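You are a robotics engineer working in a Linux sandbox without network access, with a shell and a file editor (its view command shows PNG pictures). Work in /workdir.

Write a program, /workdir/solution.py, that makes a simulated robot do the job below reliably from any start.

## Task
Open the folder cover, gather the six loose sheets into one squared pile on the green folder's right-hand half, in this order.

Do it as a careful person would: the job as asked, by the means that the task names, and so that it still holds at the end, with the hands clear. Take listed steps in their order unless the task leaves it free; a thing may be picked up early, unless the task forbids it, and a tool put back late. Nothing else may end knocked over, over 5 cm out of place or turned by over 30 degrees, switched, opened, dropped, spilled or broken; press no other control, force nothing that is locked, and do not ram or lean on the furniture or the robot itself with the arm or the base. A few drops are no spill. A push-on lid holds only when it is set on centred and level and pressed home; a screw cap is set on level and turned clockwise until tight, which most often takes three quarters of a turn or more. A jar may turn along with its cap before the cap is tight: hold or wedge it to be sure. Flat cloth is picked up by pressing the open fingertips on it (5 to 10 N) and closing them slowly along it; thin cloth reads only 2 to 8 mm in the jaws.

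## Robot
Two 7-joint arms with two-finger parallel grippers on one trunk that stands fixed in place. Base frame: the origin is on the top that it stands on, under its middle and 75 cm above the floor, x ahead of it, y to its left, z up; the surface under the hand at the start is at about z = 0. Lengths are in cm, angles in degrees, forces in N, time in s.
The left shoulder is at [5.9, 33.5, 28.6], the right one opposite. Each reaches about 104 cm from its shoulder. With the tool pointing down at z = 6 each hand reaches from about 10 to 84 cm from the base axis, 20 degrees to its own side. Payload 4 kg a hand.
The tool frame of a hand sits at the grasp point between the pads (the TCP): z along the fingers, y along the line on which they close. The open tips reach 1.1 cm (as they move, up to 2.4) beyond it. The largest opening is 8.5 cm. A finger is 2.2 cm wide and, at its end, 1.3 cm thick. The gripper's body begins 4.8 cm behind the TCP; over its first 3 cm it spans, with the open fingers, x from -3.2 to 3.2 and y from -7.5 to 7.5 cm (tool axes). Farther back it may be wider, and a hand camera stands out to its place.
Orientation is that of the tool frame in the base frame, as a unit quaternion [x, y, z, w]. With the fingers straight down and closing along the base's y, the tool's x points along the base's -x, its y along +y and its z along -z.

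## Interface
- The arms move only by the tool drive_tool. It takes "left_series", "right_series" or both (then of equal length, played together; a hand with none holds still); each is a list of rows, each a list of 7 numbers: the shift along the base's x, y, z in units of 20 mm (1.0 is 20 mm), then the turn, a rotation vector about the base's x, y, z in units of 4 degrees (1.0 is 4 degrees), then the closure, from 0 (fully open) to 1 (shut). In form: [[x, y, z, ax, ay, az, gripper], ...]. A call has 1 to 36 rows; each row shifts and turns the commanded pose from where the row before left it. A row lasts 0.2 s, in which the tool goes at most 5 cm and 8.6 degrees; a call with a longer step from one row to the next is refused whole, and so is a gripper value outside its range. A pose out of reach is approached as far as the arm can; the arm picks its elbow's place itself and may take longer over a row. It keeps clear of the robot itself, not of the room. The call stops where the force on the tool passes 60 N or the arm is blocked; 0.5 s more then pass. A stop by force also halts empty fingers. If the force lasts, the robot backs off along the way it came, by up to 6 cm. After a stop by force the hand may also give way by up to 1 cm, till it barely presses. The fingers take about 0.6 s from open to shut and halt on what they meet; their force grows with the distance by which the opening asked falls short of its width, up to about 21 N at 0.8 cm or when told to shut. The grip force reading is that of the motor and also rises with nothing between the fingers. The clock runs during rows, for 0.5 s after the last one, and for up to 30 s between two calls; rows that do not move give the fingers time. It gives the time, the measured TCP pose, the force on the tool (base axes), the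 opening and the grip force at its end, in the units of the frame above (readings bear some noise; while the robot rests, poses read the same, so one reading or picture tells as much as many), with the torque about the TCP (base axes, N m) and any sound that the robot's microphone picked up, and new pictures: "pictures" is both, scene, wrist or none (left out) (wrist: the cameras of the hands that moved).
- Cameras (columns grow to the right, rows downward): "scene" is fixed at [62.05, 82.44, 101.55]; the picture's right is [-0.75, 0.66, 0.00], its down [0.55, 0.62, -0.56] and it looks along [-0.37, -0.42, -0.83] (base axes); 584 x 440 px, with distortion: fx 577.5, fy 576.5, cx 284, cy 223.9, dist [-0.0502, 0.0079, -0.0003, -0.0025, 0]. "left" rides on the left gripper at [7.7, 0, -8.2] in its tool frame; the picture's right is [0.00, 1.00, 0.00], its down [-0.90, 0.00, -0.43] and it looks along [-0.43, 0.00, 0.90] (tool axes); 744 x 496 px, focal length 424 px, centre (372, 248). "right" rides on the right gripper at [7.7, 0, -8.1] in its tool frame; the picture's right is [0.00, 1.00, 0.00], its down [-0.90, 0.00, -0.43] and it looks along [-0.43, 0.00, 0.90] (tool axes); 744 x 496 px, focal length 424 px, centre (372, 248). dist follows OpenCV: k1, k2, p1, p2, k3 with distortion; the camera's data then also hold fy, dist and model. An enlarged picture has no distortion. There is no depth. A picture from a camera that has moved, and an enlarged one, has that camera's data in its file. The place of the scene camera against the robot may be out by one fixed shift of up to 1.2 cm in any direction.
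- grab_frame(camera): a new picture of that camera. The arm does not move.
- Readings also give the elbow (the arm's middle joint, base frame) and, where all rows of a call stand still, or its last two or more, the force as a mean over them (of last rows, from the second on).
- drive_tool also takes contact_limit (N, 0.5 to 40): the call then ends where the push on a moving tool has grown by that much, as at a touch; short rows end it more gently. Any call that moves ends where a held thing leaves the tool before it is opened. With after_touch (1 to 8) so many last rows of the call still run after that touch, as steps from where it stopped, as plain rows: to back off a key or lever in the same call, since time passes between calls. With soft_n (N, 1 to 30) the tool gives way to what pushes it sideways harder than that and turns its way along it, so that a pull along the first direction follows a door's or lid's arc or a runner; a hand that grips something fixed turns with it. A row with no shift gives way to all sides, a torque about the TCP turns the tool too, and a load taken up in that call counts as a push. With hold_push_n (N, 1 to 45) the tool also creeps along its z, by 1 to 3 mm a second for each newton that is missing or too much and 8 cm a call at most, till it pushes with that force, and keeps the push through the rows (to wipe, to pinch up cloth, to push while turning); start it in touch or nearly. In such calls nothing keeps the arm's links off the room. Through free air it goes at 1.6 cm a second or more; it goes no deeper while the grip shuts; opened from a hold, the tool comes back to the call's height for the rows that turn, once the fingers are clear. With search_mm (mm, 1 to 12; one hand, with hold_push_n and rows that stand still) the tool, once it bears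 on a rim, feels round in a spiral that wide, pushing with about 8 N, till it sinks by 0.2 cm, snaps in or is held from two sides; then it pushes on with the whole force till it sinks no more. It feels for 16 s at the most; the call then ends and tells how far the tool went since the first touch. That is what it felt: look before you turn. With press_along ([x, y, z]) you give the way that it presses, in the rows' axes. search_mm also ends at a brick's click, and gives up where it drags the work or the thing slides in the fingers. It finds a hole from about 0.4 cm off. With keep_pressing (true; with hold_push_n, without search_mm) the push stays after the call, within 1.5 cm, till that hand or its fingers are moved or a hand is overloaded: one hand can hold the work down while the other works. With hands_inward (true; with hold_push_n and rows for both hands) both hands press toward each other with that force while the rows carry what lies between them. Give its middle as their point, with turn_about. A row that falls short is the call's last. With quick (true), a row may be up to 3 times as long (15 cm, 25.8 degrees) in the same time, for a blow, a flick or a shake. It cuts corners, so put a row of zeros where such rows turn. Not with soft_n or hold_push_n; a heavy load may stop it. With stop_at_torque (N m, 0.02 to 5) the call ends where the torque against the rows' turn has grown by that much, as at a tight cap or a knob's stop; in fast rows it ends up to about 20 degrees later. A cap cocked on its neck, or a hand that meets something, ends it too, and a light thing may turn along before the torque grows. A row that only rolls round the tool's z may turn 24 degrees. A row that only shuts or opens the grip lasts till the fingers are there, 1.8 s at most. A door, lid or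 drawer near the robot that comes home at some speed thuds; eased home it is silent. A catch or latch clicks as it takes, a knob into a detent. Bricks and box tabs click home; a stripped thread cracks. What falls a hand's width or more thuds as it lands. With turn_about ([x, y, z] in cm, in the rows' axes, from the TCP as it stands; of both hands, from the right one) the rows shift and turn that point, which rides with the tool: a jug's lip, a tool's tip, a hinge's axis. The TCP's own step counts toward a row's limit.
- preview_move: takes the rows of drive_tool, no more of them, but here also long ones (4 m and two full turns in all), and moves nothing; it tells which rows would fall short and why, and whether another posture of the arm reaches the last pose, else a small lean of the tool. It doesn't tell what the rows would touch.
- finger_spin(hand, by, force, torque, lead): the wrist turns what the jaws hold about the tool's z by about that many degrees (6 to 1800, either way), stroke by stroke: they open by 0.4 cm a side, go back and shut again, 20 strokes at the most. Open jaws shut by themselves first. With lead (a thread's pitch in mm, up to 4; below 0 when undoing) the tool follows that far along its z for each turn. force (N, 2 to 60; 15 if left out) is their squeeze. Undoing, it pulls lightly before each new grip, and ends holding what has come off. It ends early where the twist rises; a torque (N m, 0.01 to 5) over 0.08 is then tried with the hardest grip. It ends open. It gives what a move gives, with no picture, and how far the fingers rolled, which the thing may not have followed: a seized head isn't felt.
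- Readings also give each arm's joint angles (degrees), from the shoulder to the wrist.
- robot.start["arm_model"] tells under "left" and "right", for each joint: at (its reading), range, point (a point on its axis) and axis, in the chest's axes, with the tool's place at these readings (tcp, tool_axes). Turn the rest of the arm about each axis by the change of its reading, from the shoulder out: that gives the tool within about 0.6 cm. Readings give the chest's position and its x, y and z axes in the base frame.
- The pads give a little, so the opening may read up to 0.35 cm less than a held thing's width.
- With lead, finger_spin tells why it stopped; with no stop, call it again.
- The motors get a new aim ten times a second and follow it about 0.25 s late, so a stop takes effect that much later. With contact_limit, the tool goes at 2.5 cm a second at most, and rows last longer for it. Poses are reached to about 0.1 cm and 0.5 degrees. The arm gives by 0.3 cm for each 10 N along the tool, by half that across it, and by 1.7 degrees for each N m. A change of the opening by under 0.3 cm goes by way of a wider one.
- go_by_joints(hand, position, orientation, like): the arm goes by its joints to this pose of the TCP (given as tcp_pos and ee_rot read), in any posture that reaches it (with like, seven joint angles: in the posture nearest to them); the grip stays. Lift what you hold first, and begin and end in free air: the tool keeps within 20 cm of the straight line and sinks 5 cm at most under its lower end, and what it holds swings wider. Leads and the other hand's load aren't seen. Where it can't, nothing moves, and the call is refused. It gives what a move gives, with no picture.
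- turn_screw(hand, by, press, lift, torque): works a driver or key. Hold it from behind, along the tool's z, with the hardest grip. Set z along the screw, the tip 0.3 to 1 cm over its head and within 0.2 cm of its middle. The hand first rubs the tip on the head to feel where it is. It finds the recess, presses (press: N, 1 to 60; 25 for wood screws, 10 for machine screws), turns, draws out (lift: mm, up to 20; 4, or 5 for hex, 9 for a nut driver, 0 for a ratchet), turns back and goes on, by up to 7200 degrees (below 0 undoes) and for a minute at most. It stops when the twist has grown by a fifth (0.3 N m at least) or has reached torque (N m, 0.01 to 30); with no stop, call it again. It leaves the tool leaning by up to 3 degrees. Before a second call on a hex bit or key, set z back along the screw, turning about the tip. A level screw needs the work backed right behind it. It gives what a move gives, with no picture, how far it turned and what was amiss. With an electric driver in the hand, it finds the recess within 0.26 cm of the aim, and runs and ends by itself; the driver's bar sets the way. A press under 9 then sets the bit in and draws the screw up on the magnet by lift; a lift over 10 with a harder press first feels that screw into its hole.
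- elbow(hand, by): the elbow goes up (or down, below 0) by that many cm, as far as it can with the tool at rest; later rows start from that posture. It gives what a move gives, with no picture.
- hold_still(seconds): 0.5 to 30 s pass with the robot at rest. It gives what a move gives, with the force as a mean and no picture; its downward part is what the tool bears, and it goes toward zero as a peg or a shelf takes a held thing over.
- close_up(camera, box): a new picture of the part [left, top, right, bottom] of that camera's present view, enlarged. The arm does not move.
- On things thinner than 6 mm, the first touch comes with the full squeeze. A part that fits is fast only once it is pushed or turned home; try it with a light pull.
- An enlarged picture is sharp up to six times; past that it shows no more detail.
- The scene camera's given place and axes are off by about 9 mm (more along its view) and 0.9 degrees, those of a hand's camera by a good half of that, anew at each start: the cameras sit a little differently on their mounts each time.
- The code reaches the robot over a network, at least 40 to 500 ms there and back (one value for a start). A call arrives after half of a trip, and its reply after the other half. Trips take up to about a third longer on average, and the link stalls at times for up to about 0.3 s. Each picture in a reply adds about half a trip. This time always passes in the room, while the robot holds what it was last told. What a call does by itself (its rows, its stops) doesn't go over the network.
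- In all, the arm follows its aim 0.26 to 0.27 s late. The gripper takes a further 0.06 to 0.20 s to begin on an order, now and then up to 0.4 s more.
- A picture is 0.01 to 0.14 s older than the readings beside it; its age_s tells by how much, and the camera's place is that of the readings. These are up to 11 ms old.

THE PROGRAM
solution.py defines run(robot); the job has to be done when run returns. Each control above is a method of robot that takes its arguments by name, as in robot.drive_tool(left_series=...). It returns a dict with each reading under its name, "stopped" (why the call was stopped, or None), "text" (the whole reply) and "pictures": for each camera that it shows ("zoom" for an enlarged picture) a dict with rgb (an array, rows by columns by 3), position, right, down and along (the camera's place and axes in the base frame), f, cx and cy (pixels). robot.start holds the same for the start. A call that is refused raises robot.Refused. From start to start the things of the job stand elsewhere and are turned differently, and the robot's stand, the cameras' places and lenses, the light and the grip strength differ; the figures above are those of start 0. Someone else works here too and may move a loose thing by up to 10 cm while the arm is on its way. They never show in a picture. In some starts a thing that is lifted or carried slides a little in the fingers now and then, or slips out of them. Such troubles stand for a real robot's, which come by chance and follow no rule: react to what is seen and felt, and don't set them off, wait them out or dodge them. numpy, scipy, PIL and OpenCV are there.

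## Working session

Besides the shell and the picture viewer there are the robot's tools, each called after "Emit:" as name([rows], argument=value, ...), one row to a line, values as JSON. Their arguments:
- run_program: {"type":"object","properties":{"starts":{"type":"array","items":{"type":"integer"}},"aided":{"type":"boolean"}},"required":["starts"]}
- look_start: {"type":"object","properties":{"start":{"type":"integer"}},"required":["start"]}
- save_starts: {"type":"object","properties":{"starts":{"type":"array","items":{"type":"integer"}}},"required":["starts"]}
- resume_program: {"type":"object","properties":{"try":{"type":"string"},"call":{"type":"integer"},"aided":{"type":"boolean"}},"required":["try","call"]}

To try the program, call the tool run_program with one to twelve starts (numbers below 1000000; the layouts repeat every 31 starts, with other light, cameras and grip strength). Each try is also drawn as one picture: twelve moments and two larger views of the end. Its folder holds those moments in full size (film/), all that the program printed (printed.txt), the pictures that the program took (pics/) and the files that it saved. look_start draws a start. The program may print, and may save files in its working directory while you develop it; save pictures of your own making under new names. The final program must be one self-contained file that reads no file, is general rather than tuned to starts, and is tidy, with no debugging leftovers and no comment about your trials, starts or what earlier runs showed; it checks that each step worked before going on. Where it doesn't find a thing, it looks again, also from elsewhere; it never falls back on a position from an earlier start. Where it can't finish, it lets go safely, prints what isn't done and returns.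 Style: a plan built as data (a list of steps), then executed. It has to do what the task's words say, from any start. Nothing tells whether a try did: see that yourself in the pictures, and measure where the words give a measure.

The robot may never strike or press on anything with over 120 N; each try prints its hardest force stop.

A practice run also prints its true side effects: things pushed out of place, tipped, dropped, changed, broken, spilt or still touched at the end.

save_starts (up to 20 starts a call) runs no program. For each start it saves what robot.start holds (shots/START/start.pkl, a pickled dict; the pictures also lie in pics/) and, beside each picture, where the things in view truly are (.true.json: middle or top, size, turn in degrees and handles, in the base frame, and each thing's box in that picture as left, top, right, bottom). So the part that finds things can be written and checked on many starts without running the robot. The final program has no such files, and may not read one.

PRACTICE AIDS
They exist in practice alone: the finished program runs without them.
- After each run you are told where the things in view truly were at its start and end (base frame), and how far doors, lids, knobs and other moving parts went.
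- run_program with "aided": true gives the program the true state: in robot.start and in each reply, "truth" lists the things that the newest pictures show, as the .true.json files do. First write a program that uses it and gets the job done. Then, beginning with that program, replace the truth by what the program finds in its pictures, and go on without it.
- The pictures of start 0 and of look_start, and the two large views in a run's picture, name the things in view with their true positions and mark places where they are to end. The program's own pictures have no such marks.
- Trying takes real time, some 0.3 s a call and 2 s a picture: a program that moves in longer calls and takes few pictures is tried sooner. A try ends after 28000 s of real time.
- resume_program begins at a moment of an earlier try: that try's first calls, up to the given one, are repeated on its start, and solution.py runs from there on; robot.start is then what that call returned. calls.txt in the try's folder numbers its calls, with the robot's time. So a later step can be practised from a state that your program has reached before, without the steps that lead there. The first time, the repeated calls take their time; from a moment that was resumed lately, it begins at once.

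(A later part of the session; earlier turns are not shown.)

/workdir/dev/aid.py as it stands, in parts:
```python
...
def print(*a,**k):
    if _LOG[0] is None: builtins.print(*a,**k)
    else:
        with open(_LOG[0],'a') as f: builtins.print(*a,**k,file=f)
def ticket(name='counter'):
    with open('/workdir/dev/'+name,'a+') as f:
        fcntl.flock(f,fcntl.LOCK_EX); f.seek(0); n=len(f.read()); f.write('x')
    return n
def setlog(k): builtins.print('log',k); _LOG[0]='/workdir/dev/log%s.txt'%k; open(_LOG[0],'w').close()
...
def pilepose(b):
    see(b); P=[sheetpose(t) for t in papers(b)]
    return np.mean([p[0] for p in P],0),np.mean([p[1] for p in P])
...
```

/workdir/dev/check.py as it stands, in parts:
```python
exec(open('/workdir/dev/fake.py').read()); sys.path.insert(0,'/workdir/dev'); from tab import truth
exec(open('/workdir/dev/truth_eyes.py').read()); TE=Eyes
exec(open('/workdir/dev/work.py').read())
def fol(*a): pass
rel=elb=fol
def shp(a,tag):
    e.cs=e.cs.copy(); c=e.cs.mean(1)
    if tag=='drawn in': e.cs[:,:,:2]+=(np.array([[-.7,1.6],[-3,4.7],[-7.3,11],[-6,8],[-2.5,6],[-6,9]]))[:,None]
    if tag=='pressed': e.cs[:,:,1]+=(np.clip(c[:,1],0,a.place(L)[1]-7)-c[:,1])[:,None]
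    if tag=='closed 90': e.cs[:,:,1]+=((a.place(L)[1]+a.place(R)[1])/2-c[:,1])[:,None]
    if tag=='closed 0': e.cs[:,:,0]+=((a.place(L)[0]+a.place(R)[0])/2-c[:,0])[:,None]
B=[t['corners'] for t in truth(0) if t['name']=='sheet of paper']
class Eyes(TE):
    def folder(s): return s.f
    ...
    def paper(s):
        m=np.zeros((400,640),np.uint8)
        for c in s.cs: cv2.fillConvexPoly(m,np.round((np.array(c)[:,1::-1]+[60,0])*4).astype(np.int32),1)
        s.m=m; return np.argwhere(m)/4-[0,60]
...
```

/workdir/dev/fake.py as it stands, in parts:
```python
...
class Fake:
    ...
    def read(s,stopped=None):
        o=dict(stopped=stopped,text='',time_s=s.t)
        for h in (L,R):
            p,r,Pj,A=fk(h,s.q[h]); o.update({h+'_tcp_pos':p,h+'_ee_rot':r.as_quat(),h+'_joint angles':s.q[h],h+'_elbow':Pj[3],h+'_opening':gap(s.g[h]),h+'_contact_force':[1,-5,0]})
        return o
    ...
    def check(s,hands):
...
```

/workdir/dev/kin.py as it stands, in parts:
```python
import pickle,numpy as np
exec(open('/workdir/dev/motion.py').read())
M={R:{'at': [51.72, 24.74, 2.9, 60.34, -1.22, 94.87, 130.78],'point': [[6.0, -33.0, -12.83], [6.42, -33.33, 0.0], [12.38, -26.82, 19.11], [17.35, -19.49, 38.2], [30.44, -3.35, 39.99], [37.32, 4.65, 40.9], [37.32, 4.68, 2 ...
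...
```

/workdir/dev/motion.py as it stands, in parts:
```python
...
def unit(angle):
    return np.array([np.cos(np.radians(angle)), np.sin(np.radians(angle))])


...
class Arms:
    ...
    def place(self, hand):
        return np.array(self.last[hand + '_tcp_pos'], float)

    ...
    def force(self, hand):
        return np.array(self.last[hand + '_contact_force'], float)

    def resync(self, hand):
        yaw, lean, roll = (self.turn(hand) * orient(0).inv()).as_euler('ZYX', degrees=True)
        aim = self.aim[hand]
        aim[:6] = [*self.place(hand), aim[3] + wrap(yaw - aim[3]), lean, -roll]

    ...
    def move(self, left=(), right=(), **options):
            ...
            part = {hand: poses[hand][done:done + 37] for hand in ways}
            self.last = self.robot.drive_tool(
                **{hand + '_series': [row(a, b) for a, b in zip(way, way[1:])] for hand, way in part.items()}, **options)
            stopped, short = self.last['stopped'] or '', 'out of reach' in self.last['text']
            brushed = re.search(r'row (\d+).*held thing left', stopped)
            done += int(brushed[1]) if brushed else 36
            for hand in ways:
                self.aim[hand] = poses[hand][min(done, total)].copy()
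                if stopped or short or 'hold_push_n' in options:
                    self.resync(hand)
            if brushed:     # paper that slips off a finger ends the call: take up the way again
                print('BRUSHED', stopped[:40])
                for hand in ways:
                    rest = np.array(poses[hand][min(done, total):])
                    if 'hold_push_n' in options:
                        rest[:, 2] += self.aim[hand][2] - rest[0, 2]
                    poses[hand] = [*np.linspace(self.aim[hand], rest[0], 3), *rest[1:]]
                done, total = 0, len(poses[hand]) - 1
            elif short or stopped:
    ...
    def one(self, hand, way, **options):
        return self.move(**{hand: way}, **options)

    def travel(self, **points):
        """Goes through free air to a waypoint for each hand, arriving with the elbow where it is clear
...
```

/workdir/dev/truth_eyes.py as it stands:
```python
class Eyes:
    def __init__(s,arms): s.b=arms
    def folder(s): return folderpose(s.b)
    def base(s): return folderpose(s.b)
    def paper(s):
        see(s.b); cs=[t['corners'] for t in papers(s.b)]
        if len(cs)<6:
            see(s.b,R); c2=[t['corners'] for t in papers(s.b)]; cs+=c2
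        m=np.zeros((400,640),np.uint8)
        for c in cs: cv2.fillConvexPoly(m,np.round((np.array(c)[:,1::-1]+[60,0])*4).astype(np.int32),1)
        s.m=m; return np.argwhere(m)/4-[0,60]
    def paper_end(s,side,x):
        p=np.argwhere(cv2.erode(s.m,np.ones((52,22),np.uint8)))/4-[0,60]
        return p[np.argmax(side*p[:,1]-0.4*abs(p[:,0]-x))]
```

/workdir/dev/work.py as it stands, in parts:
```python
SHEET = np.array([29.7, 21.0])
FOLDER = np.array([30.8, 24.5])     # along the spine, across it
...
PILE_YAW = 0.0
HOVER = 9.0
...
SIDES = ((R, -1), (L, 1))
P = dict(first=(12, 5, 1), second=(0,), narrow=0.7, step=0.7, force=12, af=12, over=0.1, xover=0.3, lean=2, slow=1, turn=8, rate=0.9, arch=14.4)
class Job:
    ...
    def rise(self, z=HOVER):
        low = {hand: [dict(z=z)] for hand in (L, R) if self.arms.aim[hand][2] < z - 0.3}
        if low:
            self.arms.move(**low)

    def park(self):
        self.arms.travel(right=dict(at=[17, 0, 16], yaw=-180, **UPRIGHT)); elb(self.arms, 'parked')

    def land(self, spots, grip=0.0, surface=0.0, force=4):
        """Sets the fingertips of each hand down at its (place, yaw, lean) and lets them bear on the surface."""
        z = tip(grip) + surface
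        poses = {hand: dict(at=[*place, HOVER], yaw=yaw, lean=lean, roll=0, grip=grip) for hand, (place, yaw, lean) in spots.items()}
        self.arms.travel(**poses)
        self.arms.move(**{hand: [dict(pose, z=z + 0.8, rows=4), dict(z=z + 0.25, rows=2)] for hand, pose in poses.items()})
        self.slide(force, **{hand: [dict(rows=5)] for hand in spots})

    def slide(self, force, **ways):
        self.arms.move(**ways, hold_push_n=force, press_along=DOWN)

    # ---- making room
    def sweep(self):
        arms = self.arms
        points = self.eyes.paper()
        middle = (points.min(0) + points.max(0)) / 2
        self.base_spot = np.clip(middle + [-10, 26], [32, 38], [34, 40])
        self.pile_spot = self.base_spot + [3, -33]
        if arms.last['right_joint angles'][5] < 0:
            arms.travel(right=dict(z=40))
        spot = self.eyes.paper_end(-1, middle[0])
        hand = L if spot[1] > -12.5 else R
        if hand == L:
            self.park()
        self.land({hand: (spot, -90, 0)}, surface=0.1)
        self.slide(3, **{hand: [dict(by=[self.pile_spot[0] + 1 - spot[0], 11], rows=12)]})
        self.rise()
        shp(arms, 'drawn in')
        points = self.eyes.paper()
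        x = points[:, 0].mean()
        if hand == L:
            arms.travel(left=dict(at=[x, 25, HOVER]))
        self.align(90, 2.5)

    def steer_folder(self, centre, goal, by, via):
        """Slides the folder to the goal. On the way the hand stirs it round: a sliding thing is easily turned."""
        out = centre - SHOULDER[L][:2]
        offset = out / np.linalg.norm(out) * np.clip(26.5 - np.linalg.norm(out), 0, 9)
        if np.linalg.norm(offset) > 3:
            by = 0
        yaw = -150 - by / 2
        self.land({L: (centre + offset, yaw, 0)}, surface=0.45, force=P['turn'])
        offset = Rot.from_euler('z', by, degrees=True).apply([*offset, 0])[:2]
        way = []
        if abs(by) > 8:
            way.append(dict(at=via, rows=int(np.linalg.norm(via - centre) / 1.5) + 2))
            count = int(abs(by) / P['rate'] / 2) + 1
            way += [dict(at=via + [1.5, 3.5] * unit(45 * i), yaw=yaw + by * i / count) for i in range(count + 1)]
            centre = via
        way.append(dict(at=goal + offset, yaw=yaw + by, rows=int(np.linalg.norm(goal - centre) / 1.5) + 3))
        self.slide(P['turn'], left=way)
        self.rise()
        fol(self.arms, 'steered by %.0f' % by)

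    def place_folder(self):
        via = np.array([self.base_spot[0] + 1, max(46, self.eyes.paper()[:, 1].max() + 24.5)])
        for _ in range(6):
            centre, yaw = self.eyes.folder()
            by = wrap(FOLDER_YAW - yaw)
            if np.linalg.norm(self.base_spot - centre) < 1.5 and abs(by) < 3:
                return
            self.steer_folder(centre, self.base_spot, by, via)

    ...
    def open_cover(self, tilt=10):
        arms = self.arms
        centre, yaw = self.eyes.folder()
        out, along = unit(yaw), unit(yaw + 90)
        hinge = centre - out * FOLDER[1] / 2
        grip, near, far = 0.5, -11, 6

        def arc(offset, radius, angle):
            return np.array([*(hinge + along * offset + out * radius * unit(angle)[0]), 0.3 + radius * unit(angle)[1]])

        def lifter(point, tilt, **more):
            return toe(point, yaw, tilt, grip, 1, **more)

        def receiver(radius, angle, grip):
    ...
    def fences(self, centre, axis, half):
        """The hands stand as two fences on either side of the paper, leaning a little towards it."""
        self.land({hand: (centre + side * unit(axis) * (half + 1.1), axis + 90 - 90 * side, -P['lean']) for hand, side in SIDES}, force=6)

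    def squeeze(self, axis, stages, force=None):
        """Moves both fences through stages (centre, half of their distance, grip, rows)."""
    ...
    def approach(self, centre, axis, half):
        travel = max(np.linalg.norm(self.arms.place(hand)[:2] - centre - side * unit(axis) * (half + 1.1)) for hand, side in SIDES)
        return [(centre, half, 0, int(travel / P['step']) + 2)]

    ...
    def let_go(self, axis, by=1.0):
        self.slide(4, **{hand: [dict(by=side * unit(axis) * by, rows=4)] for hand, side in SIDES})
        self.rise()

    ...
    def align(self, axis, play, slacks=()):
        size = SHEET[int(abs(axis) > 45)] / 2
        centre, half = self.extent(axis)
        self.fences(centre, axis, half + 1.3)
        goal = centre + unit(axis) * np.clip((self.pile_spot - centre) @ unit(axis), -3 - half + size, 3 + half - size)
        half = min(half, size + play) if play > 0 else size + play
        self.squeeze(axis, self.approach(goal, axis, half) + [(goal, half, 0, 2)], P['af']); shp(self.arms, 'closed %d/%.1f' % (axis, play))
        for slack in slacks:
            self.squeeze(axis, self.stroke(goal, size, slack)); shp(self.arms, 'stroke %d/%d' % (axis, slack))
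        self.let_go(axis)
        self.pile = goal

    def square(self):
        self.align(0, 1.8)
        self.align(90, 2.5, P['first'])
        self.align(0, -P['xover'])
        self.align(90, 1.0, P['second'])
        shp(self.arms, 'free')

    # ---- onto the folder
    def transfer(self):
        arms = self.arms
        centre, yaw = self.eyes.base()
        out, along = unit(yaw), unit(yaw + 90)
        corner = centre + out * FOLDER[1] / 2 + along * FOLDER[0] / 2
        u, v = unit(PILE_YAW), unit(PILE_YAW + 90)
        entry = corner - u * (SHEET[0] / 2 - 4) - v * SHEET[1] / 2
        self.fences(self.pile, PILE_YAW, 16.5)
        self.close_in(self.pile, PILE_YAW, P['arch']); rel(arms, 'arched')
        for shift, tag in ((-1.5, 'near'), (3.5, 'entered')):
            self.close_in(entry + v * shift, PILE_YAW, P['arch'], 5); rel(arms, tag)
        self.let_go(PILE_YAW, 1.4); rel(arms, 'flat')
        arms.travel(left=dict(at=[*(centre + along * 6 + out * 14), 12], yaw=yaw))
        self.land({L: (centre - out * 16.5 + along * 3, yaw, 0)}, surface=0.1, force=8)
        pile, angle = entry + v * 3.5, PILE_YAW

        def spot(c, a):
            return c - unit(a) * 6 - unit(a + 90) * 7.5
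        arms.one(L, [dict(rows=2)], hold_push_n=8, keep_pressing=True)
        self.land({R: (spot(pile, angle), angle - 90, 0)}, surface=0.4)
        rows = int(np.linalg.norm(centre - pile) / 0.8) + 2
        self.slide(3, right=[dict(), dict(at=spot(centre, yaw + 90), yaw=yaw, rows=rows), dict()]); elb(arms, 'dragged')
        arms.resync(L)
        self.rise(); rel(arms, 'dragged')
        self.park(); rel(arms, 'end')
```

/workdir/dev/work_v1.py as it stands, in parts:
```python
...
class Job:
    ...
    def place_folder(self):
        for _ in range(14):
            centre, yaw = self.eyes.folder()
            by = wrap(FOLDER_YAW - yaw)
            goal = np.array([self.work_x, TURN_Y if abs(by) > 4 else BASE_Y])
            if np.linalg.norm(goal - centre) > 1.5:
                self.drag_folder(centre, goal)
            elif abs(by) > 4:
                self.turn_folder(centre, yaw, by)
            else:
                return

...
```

```bash
cd /workdir; rm -f dev/counter dev/log*.txt
python - <<'EOF'
s=open('dev/motion.py').read()
s=s.replace("""                if stopped or short or 'hold_push_n' in options:
                    self.resync(hand)
""","""                if stopped or short:
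                    self.resync(hand)
                elif 'hold_push_n' in options:
                    self.aim[hand][2] = self.place(hand)[2] - 0.03 * options['hold_push_n']
""")
open('dev/motion.py','w').write(s)
s=open('dev/work.py').read()
old=s[s.index("    def sweep(self):"):s.index("    def steer_folder")]
new='''    def sweep(self):
        arms = self.arms
        points = self.eyes.paper()
        middle = (points.min(0) + points.max(0)) / 2
        self.pile_spot = np.array([36, np.clip(middle[1] - 2, 4, 12)])
        self.base_spot = self.pile_spot + [-3, 34]
        if arms.last['right_joint angles'][5] < 0:
            arms.travel(right=dict(z=40))
        spot = self.eyes.paper_end(-1, middle[0])
        hand = L if spot[1] > -12.5 else R
        if hand == L:
            self.park()
        self.land({hand: (spot, -90, 0)}, surface=0.1)
        self.slide(3, **{hand: [dict(at=[self.pile_spot[0] + 2, spot[1] + 11], rows=12)]})
        self.rise()
        shp(arms, 'drawn in')
        points = self.eyes.paper()
        x = points[:, 0].mean()
        if hand == L:
            arms.travel(left=dict(at=[x, 30, HOVER]))
        ends = {hand: self.eyes.paper_end(side, x) for hand, side in SIDES}
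        self.land({hand: (ends[hand], -90, 0) for hand in ends}, surface=0.1)
        near = np.array([ends[R][0], np.clip(self.pile_spot[1] - 12, ends[R][1], ends[R][1] + 12)])
        self.slide(3, right=[dict(at=near, rows=22)], left=[dict(at=near + [0, 24])])
        self.rise()
        shp(arms, 'pressed')
        self.align(90, 2.5)

'''
s=s.replace(old,new)
s=s.replace("if abs(by) > 8:","if abs(by) > 4:").replace("abs(by) < 3:","abs(by) <= 4:")
s=s.replace("count = int(abs(by) / P['rate'] / 2) + 1","count = int(abs(by) / P['rate'] / 2) + 6")
s=s.replace("yaw = -150 - by / 2\n","by += np.sign(by) * min(6, 2 + abs(by) / 10) * (abs(by) > 4)\n        yaw = -150 - by / 2\n")
old=s[s.index("    def square(self):"):]
new='''    def square(self):
        self.align(0, 1.8)
        self.align(90, 2.5, P['first'])
        self.align(0, -P['xover'])
        self.align(90, 1.0, P['second'])
        shp(self.arms, 'free')

    # ---- onto the folder
    def enter(self):
        arms = self.arms
        centre, yaw = self.eyes.base()
        out, along = unit(yaw), unit(yaw + 90)
        corner = centre + out * FOLDER[1] / 2 + along * FOLDER[0] / 2
        u, v = unit(PILE_YAW), unit(PILE_YAW + 90)
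        entry = corner - u * (SHEET[0] / 2 - 4) - v * SHEET[1] / 2
        depth = min(3.5, 20.5 * np.tan(np.radians(PILE_YAW - yaw - 90)))
        pile, angle = pilepose(arms)
        self.fences(pile, PILE_YAW, 16.5)
        self.squeeze(PILE_YAW, self.approach(pile, PILE_YAW, P['arch']) + [(pile, P['arch'], 0, 2)]); rel(arms, 'arched')
        for shift, tag in ((-1.5, 'near'), (depth, 'entered')):
            self.squeeze(PILE_YAW, self.approach(entry + v * shift, PILE_YAW, P['arch'] + 0.2), P['carry']); rel(arms, tag)
        self.let_go(PILE_YAW, 1.4); rel(arms, 'flat')

    def slip_under(self):
        arms = self.arms
        centre, yaw = self.eyes.base()
        pile, angle = pilepose(arms)
        goal, goal_yaw = pile + unit(angle + 90) * 4.9, angle - 90

        def spot(centre, yaw):
            return centre - unit(yaw) * 15.5 + unit(yaw + 90) * 3
        arms.travel(left=dict(at=[*spot(centre, yaw), HOVER], yaw=yaw + 180))
        self.land({R: (pile - unit(angle + 90) * 9.2, angle - 90, 0)}, surface=0.3, force=8)
        arms.one(R, [dict(rows=2)], hold_push_n=8, keep_pressing=True)
        self.land({L: (spot(centre, yaw), yaw + 180, 0)}, surface=0.3, force=8)
        first = centre + unit(angle - 90) * 3
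        self.slide(10, left=[dict(at=spot(first, yaw), rows=5), dict(at=spot(goal, goal_yaw), yaw=goal_yaw + 180, rows=22), dict()]); rel(arms, 'under')
        arms.resync(R)
        self.rise(); rel(arms, 'released')

    def centre_pile(self, force):
        arms = self.arms
        centre, yaw = self.eyes.base()
        pile, angle = pilepose(arms)

        def spot(c, a):
            return c - unit(a) * P['grab'][0] - unit(a + 90) * P['grab'][1]
        self.land({L: (centre - unit(yaw) * 16.5 + unit(yaw + 90) * 3, yaw + 180, 0)}, surface=0.3, force=8)
        arms.one(L, [dict(rows=2)], hold_push_n=12, keep_pressing=True)
        self.land({R: (spot(pile, angle), angle - 90, 0)}, surface=0.55)
        rows = int(np.linalg.norm(centre - pile) / 0.6) + 3
        self.slide(force, right=[dict(rows=2), dict(at=spot(centre, yaw + 90), yaw=yaw, rows=rows), dict()])
        arms.resync(L)
        self.rise(); rel(arms, 'dragged')

    def transfer(self):
        self.enter()
        if P['under']:
            self.slip_under()
        self.centre_pile(P['drag'])
        self.centre_pile(P['drag'])
        self.park(); rel(self.arms, 'end')
'''
s=s.replace(old,new)
import re
s=re.sub(r"\nP = dict\(.*\n","\nP = dict(first=(12, 5, 1), second=(0,), narrow=0.7, step=0.7, force=12, af=12, over=0.15, xover=0.6, lean=2, slow=1, turn=10, rate=0.9, arch=14.1, carry=6, under=True, drag=4, grab=(2, 4))\n",s)
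s=s.replace("P['af']); shp(self.arms, 'closed %d/%.1f' % (axis, play))","P['af']); shp(self.arms, 'closed %d/%.1f' % (axis, play)); hg(self.arms, axis)")
s=s.replace("'stroke %d/%d' % (axis, slack))","'stroke %d/%d' % (axis, slack)); hg(self.arms, axis)")
open('dev/work.py','w').write(s)
open('dev/aid.py','a').write('''
def hg(b,axis): print('      half meas %.2f cmd %.2f'%((b.place(L)-b.place(R))[:2]@unit(axis)/2-1.1,(b.aim[L]-b.aim[R])[:2]@unit(axis)/2-1.1),'F',b.force(L),b.force(R))
class Rec:
    def __init__(s,robot,k): s._r=robot; s._f='/workdir/dev/joints%s.txt'%k; open(s._f,'w').close()
    def __getattr__(s,n):
        f=getattr(s._r,n)
        if n not in ('drive_tool','go_by_joints','elbow'): return f
        def g(**k):
            o=f(**k)
            with open(s._f,'a') as h: h.write(' '.join(map(str,[o['time_s'],int(n=='drive_tool'),*o['left_joint angles'],*o['right_joint angles']]))+'\\n')
            return o
        return g
''')
s=open('dev/truth_eyes.py').read()
s=s.replace("        p=np.argwhere(cv2.erode(s.m,","""        m=s.m.copy(); c,y=s.folder(); q=np.array([c+unit(y)*a*13+unit(y+90)*b*16 for a,b in ((1,1),(1,-1),(-1,-1),(-1,1))])
        cv2.fillConvexPoly(m,np.round((q[:,::-1]+[60,0])*4).astype(np.int32),0)
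        p=np.argwhere(cv2.erode(m,""")
open('dev/truth_eyes.py','w').write(s)
s=open('dev/check.py').read()
s=s.replace("rel=elb=fol","rel=elb=hg=fol\ndef pilepose(a): return e.cs.mean((0,1))[:2],0\ndef rel(a,tag):\n    if tag in('entered',): e.cs[:,:,:2]+=(a.place(L)+a.place(R))[:2]/2-e.cs.mean((0,1))[:2]\n    if tag=='under': e.f=(e.cs.mean((0,1))[:2]+[0,4.9],-90)")
s=s.replace("tag=='closed 90'","tag.startswith('closed 90')").replace("tag=='closed 0'","tag.startswith('closed 0')")
open('dev/check.py','w').write(s)
EOF
grep -n Refused dev/fake.py; timeout 550 python dev/check.py 0 1 9 2>&1 | cut -c1-220
```

```text
start 0 (0, 0)
   sweep t 48;   place_folder t 75;   open_cover t 122;   square t 198;   transfer t 284;
   ('sweep', 'r rmon') (1.5, ('upper', [17.0, 0.0, 16.0]))
   ('open_cover', 'l joint') (-4.0, (np.int64(4), 18, [45.0, 81.0, 4.0]))
   ('open_cover', 'arms') (1.3, ('upper', 'wrist', [33.0, 60.0, 1.0], [21.0, 39.0, 4.0]))
   ('open_cover', 'r low') (1.9, [20.0, 36.0, 10.0])
   ('square', 'r rmon') (1.6, ('upper', [21.0, 12.0, 1.0]))
   ('square', 'arms') (0.9, ('cam', 'cam', [36.0, 23.0, 1.0], [36.0, 0.0, 1.0]))
   ('square', 'l lmon') (-0.5, ('body', [63.0, 12.0, 9.0]))
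   ('square', 'l keyb') (1.7, ('body', [63.0, 12.0, 1.0]))
   ('transfer', 'arms') (-0.2, ('upper', 'wrist', [39.0, 60.0, 9.0], [18.0, 24.0, 9.0]))
   time 284 calls 115
start 1 (5, 5)
   sweep t 49;   place_folder t 71;   open_cover t 117;   square t 195;   transfer t 281;
   ('open_cover', 'l joint') (-7.4, (np.int64(4), 15, [45.0, 81.0, 4.0]))
   ('open_cover', 'arms') (1.1, ('upper', 'wrist', [33.0, 61.0, 1.0], [21.0, 39.0, 4.0]))
   ('open_cover', 'r low') (-0.6, [20.0, 36.0, 10.0])
   ('square', 'arms') (0.9, ('cam', 'cam', [36.0, 23.0, 1.0], [36.0, 1.0, 1.0]))
   ('square', 'l keyb') (1.7, ('body', [68.0, 12.0, 1.0]))
   ('transfer', 'arms') (-0.5, ('upper', 'wrist', [52.0, 24.0, 9.0], [18.0, 24.0, 9.0]))
   time 281 calls 114
start 9 (0, -20)
   sweep t 42;   place_folder t 76;   open_cover t 122;   square t 199;   transfer t 285;
   ('open_cover', 'r low') (0.6, [20.0, 28.0, 10.0])
   ('square', 'arms') (0.9, ('cam', 'cam', [36.0, 15.0, 1.0], [36.0, -7.0, 1.0]))
   ('square', 'l lmon') (-4.4, ('body', [63.0, 4.0, 9.0]))
   ('square', 'l keyb') (1.7, ('body', [63.0, 4.0, 1.0]))
   ('transfer', 'arms') (1.1, ('cam', 'cam', [38.0, 38.0, 2.0], [33.0, 17.0, 2.0]))
   time 285 calls 114
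```

```bash
cd /workdir; sed -i 's/np.clip(middle\[1\] - 2, 4, 12)/np.clip(middle[1] - 4, 5, 10)/; s/self.pile_spot + \[-3, 34\]/self.pile_spot + [-3, 33]/; s/grip, near, far = 0.5, -11, 6/grip, near, far = 0.5, -11, 5/' dev/work.py
timeout 550 python dev/check.py 0 1 2>&1 | cut -c1-220
cat > solution.py <<'EOF'
for _f in ('motion','aid','truth_eyes','work'): exec(open('/workdir/dev/%s.py'%_f).read())
VAR=[dict(),dict(under=False,drag=4),dict(under=False,drag=10),dict(drag=10),dict(under=False,drag=6,grab=(4,6)),dict(drag=2),dict(drag=6,lean=3),dict(drag=16,under=False)]
def run(robot):
    k=ticket(); setlog(k); P.update(VAR[k%len(VAR)]); print(VAR[k%len(VAR)])
    j=Job(Rec(robot,k)); a=j.arms; shp(a,'start'); fol(a,'start')
    j.sweep(); j.place_folder(); j.open_cover(); j.square(); j.transfer()
EOF
```

```text
start 0 (0, 0)
   sweep t 48;   place_folder t 76;   open_cover t 122;   square t 199;   transfer t 285;
   ('sweep', 'r rmon') (1.5, ('upper', [17.0, 0.0, 16.0]))
   ('open_cover', 'arms') (1.5, ('wrist', 'cam', [39.0, 47.0, 22.0], [23.0, 49.0, 26.0]))
   ('square', 'r rmon') (1.4, ('upper', [21.0, 10.0, 1.0]))
   ('square', 'arms') (0.9, ('cam', 'cam', [36.0, 21.0, 1.0], [36.0, -2.0, 1.0]))
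   ('square', 'l lmon') (0.4, ('body', [63.0, 10.0, 9.0]))
   ('square', 'l keyb') (1.7, ('body', [63.0, 10.0, 1.0]))
   ('transfer', 'r rmon') (1.8, ('upper', [21.0, 10.0, 1.0]))
   ('transfer', 'arms') (0.7, ('cam', 'cam', [36.0, 22.0, 9.0], [18.0, 10.0, 9.0]))
   time 285 calls 115
start 1 (5, 5)
   sweep t 50;   place_folder t 72;   open_cover t 118;   square t 197;   transfer t 282;
   ('open_cover', 'arms') (1.5, ('wrist', 'cam', [39.0, 48.0, 22.0], [23.0, 49.0, 26.0]))
   ('open_cover', 'r low') (-0.2, [20.0, 33.0, 10.0])
   ('square', 'arms') (0.9, ('cam', 'cam', [36.0, 21.0, 1.0], [36.0, -1.0, 1.0]))
   ('square', 'l keyb') (1.7, ('body', [68.0, 10.0, 1.0]))
   ('transfer', 'arms') (0.7, ('cam', 'cam', [36.0, 22.0, 9.0], [18.0, 10.0, 9.0]))
   time 282 calls 114
```

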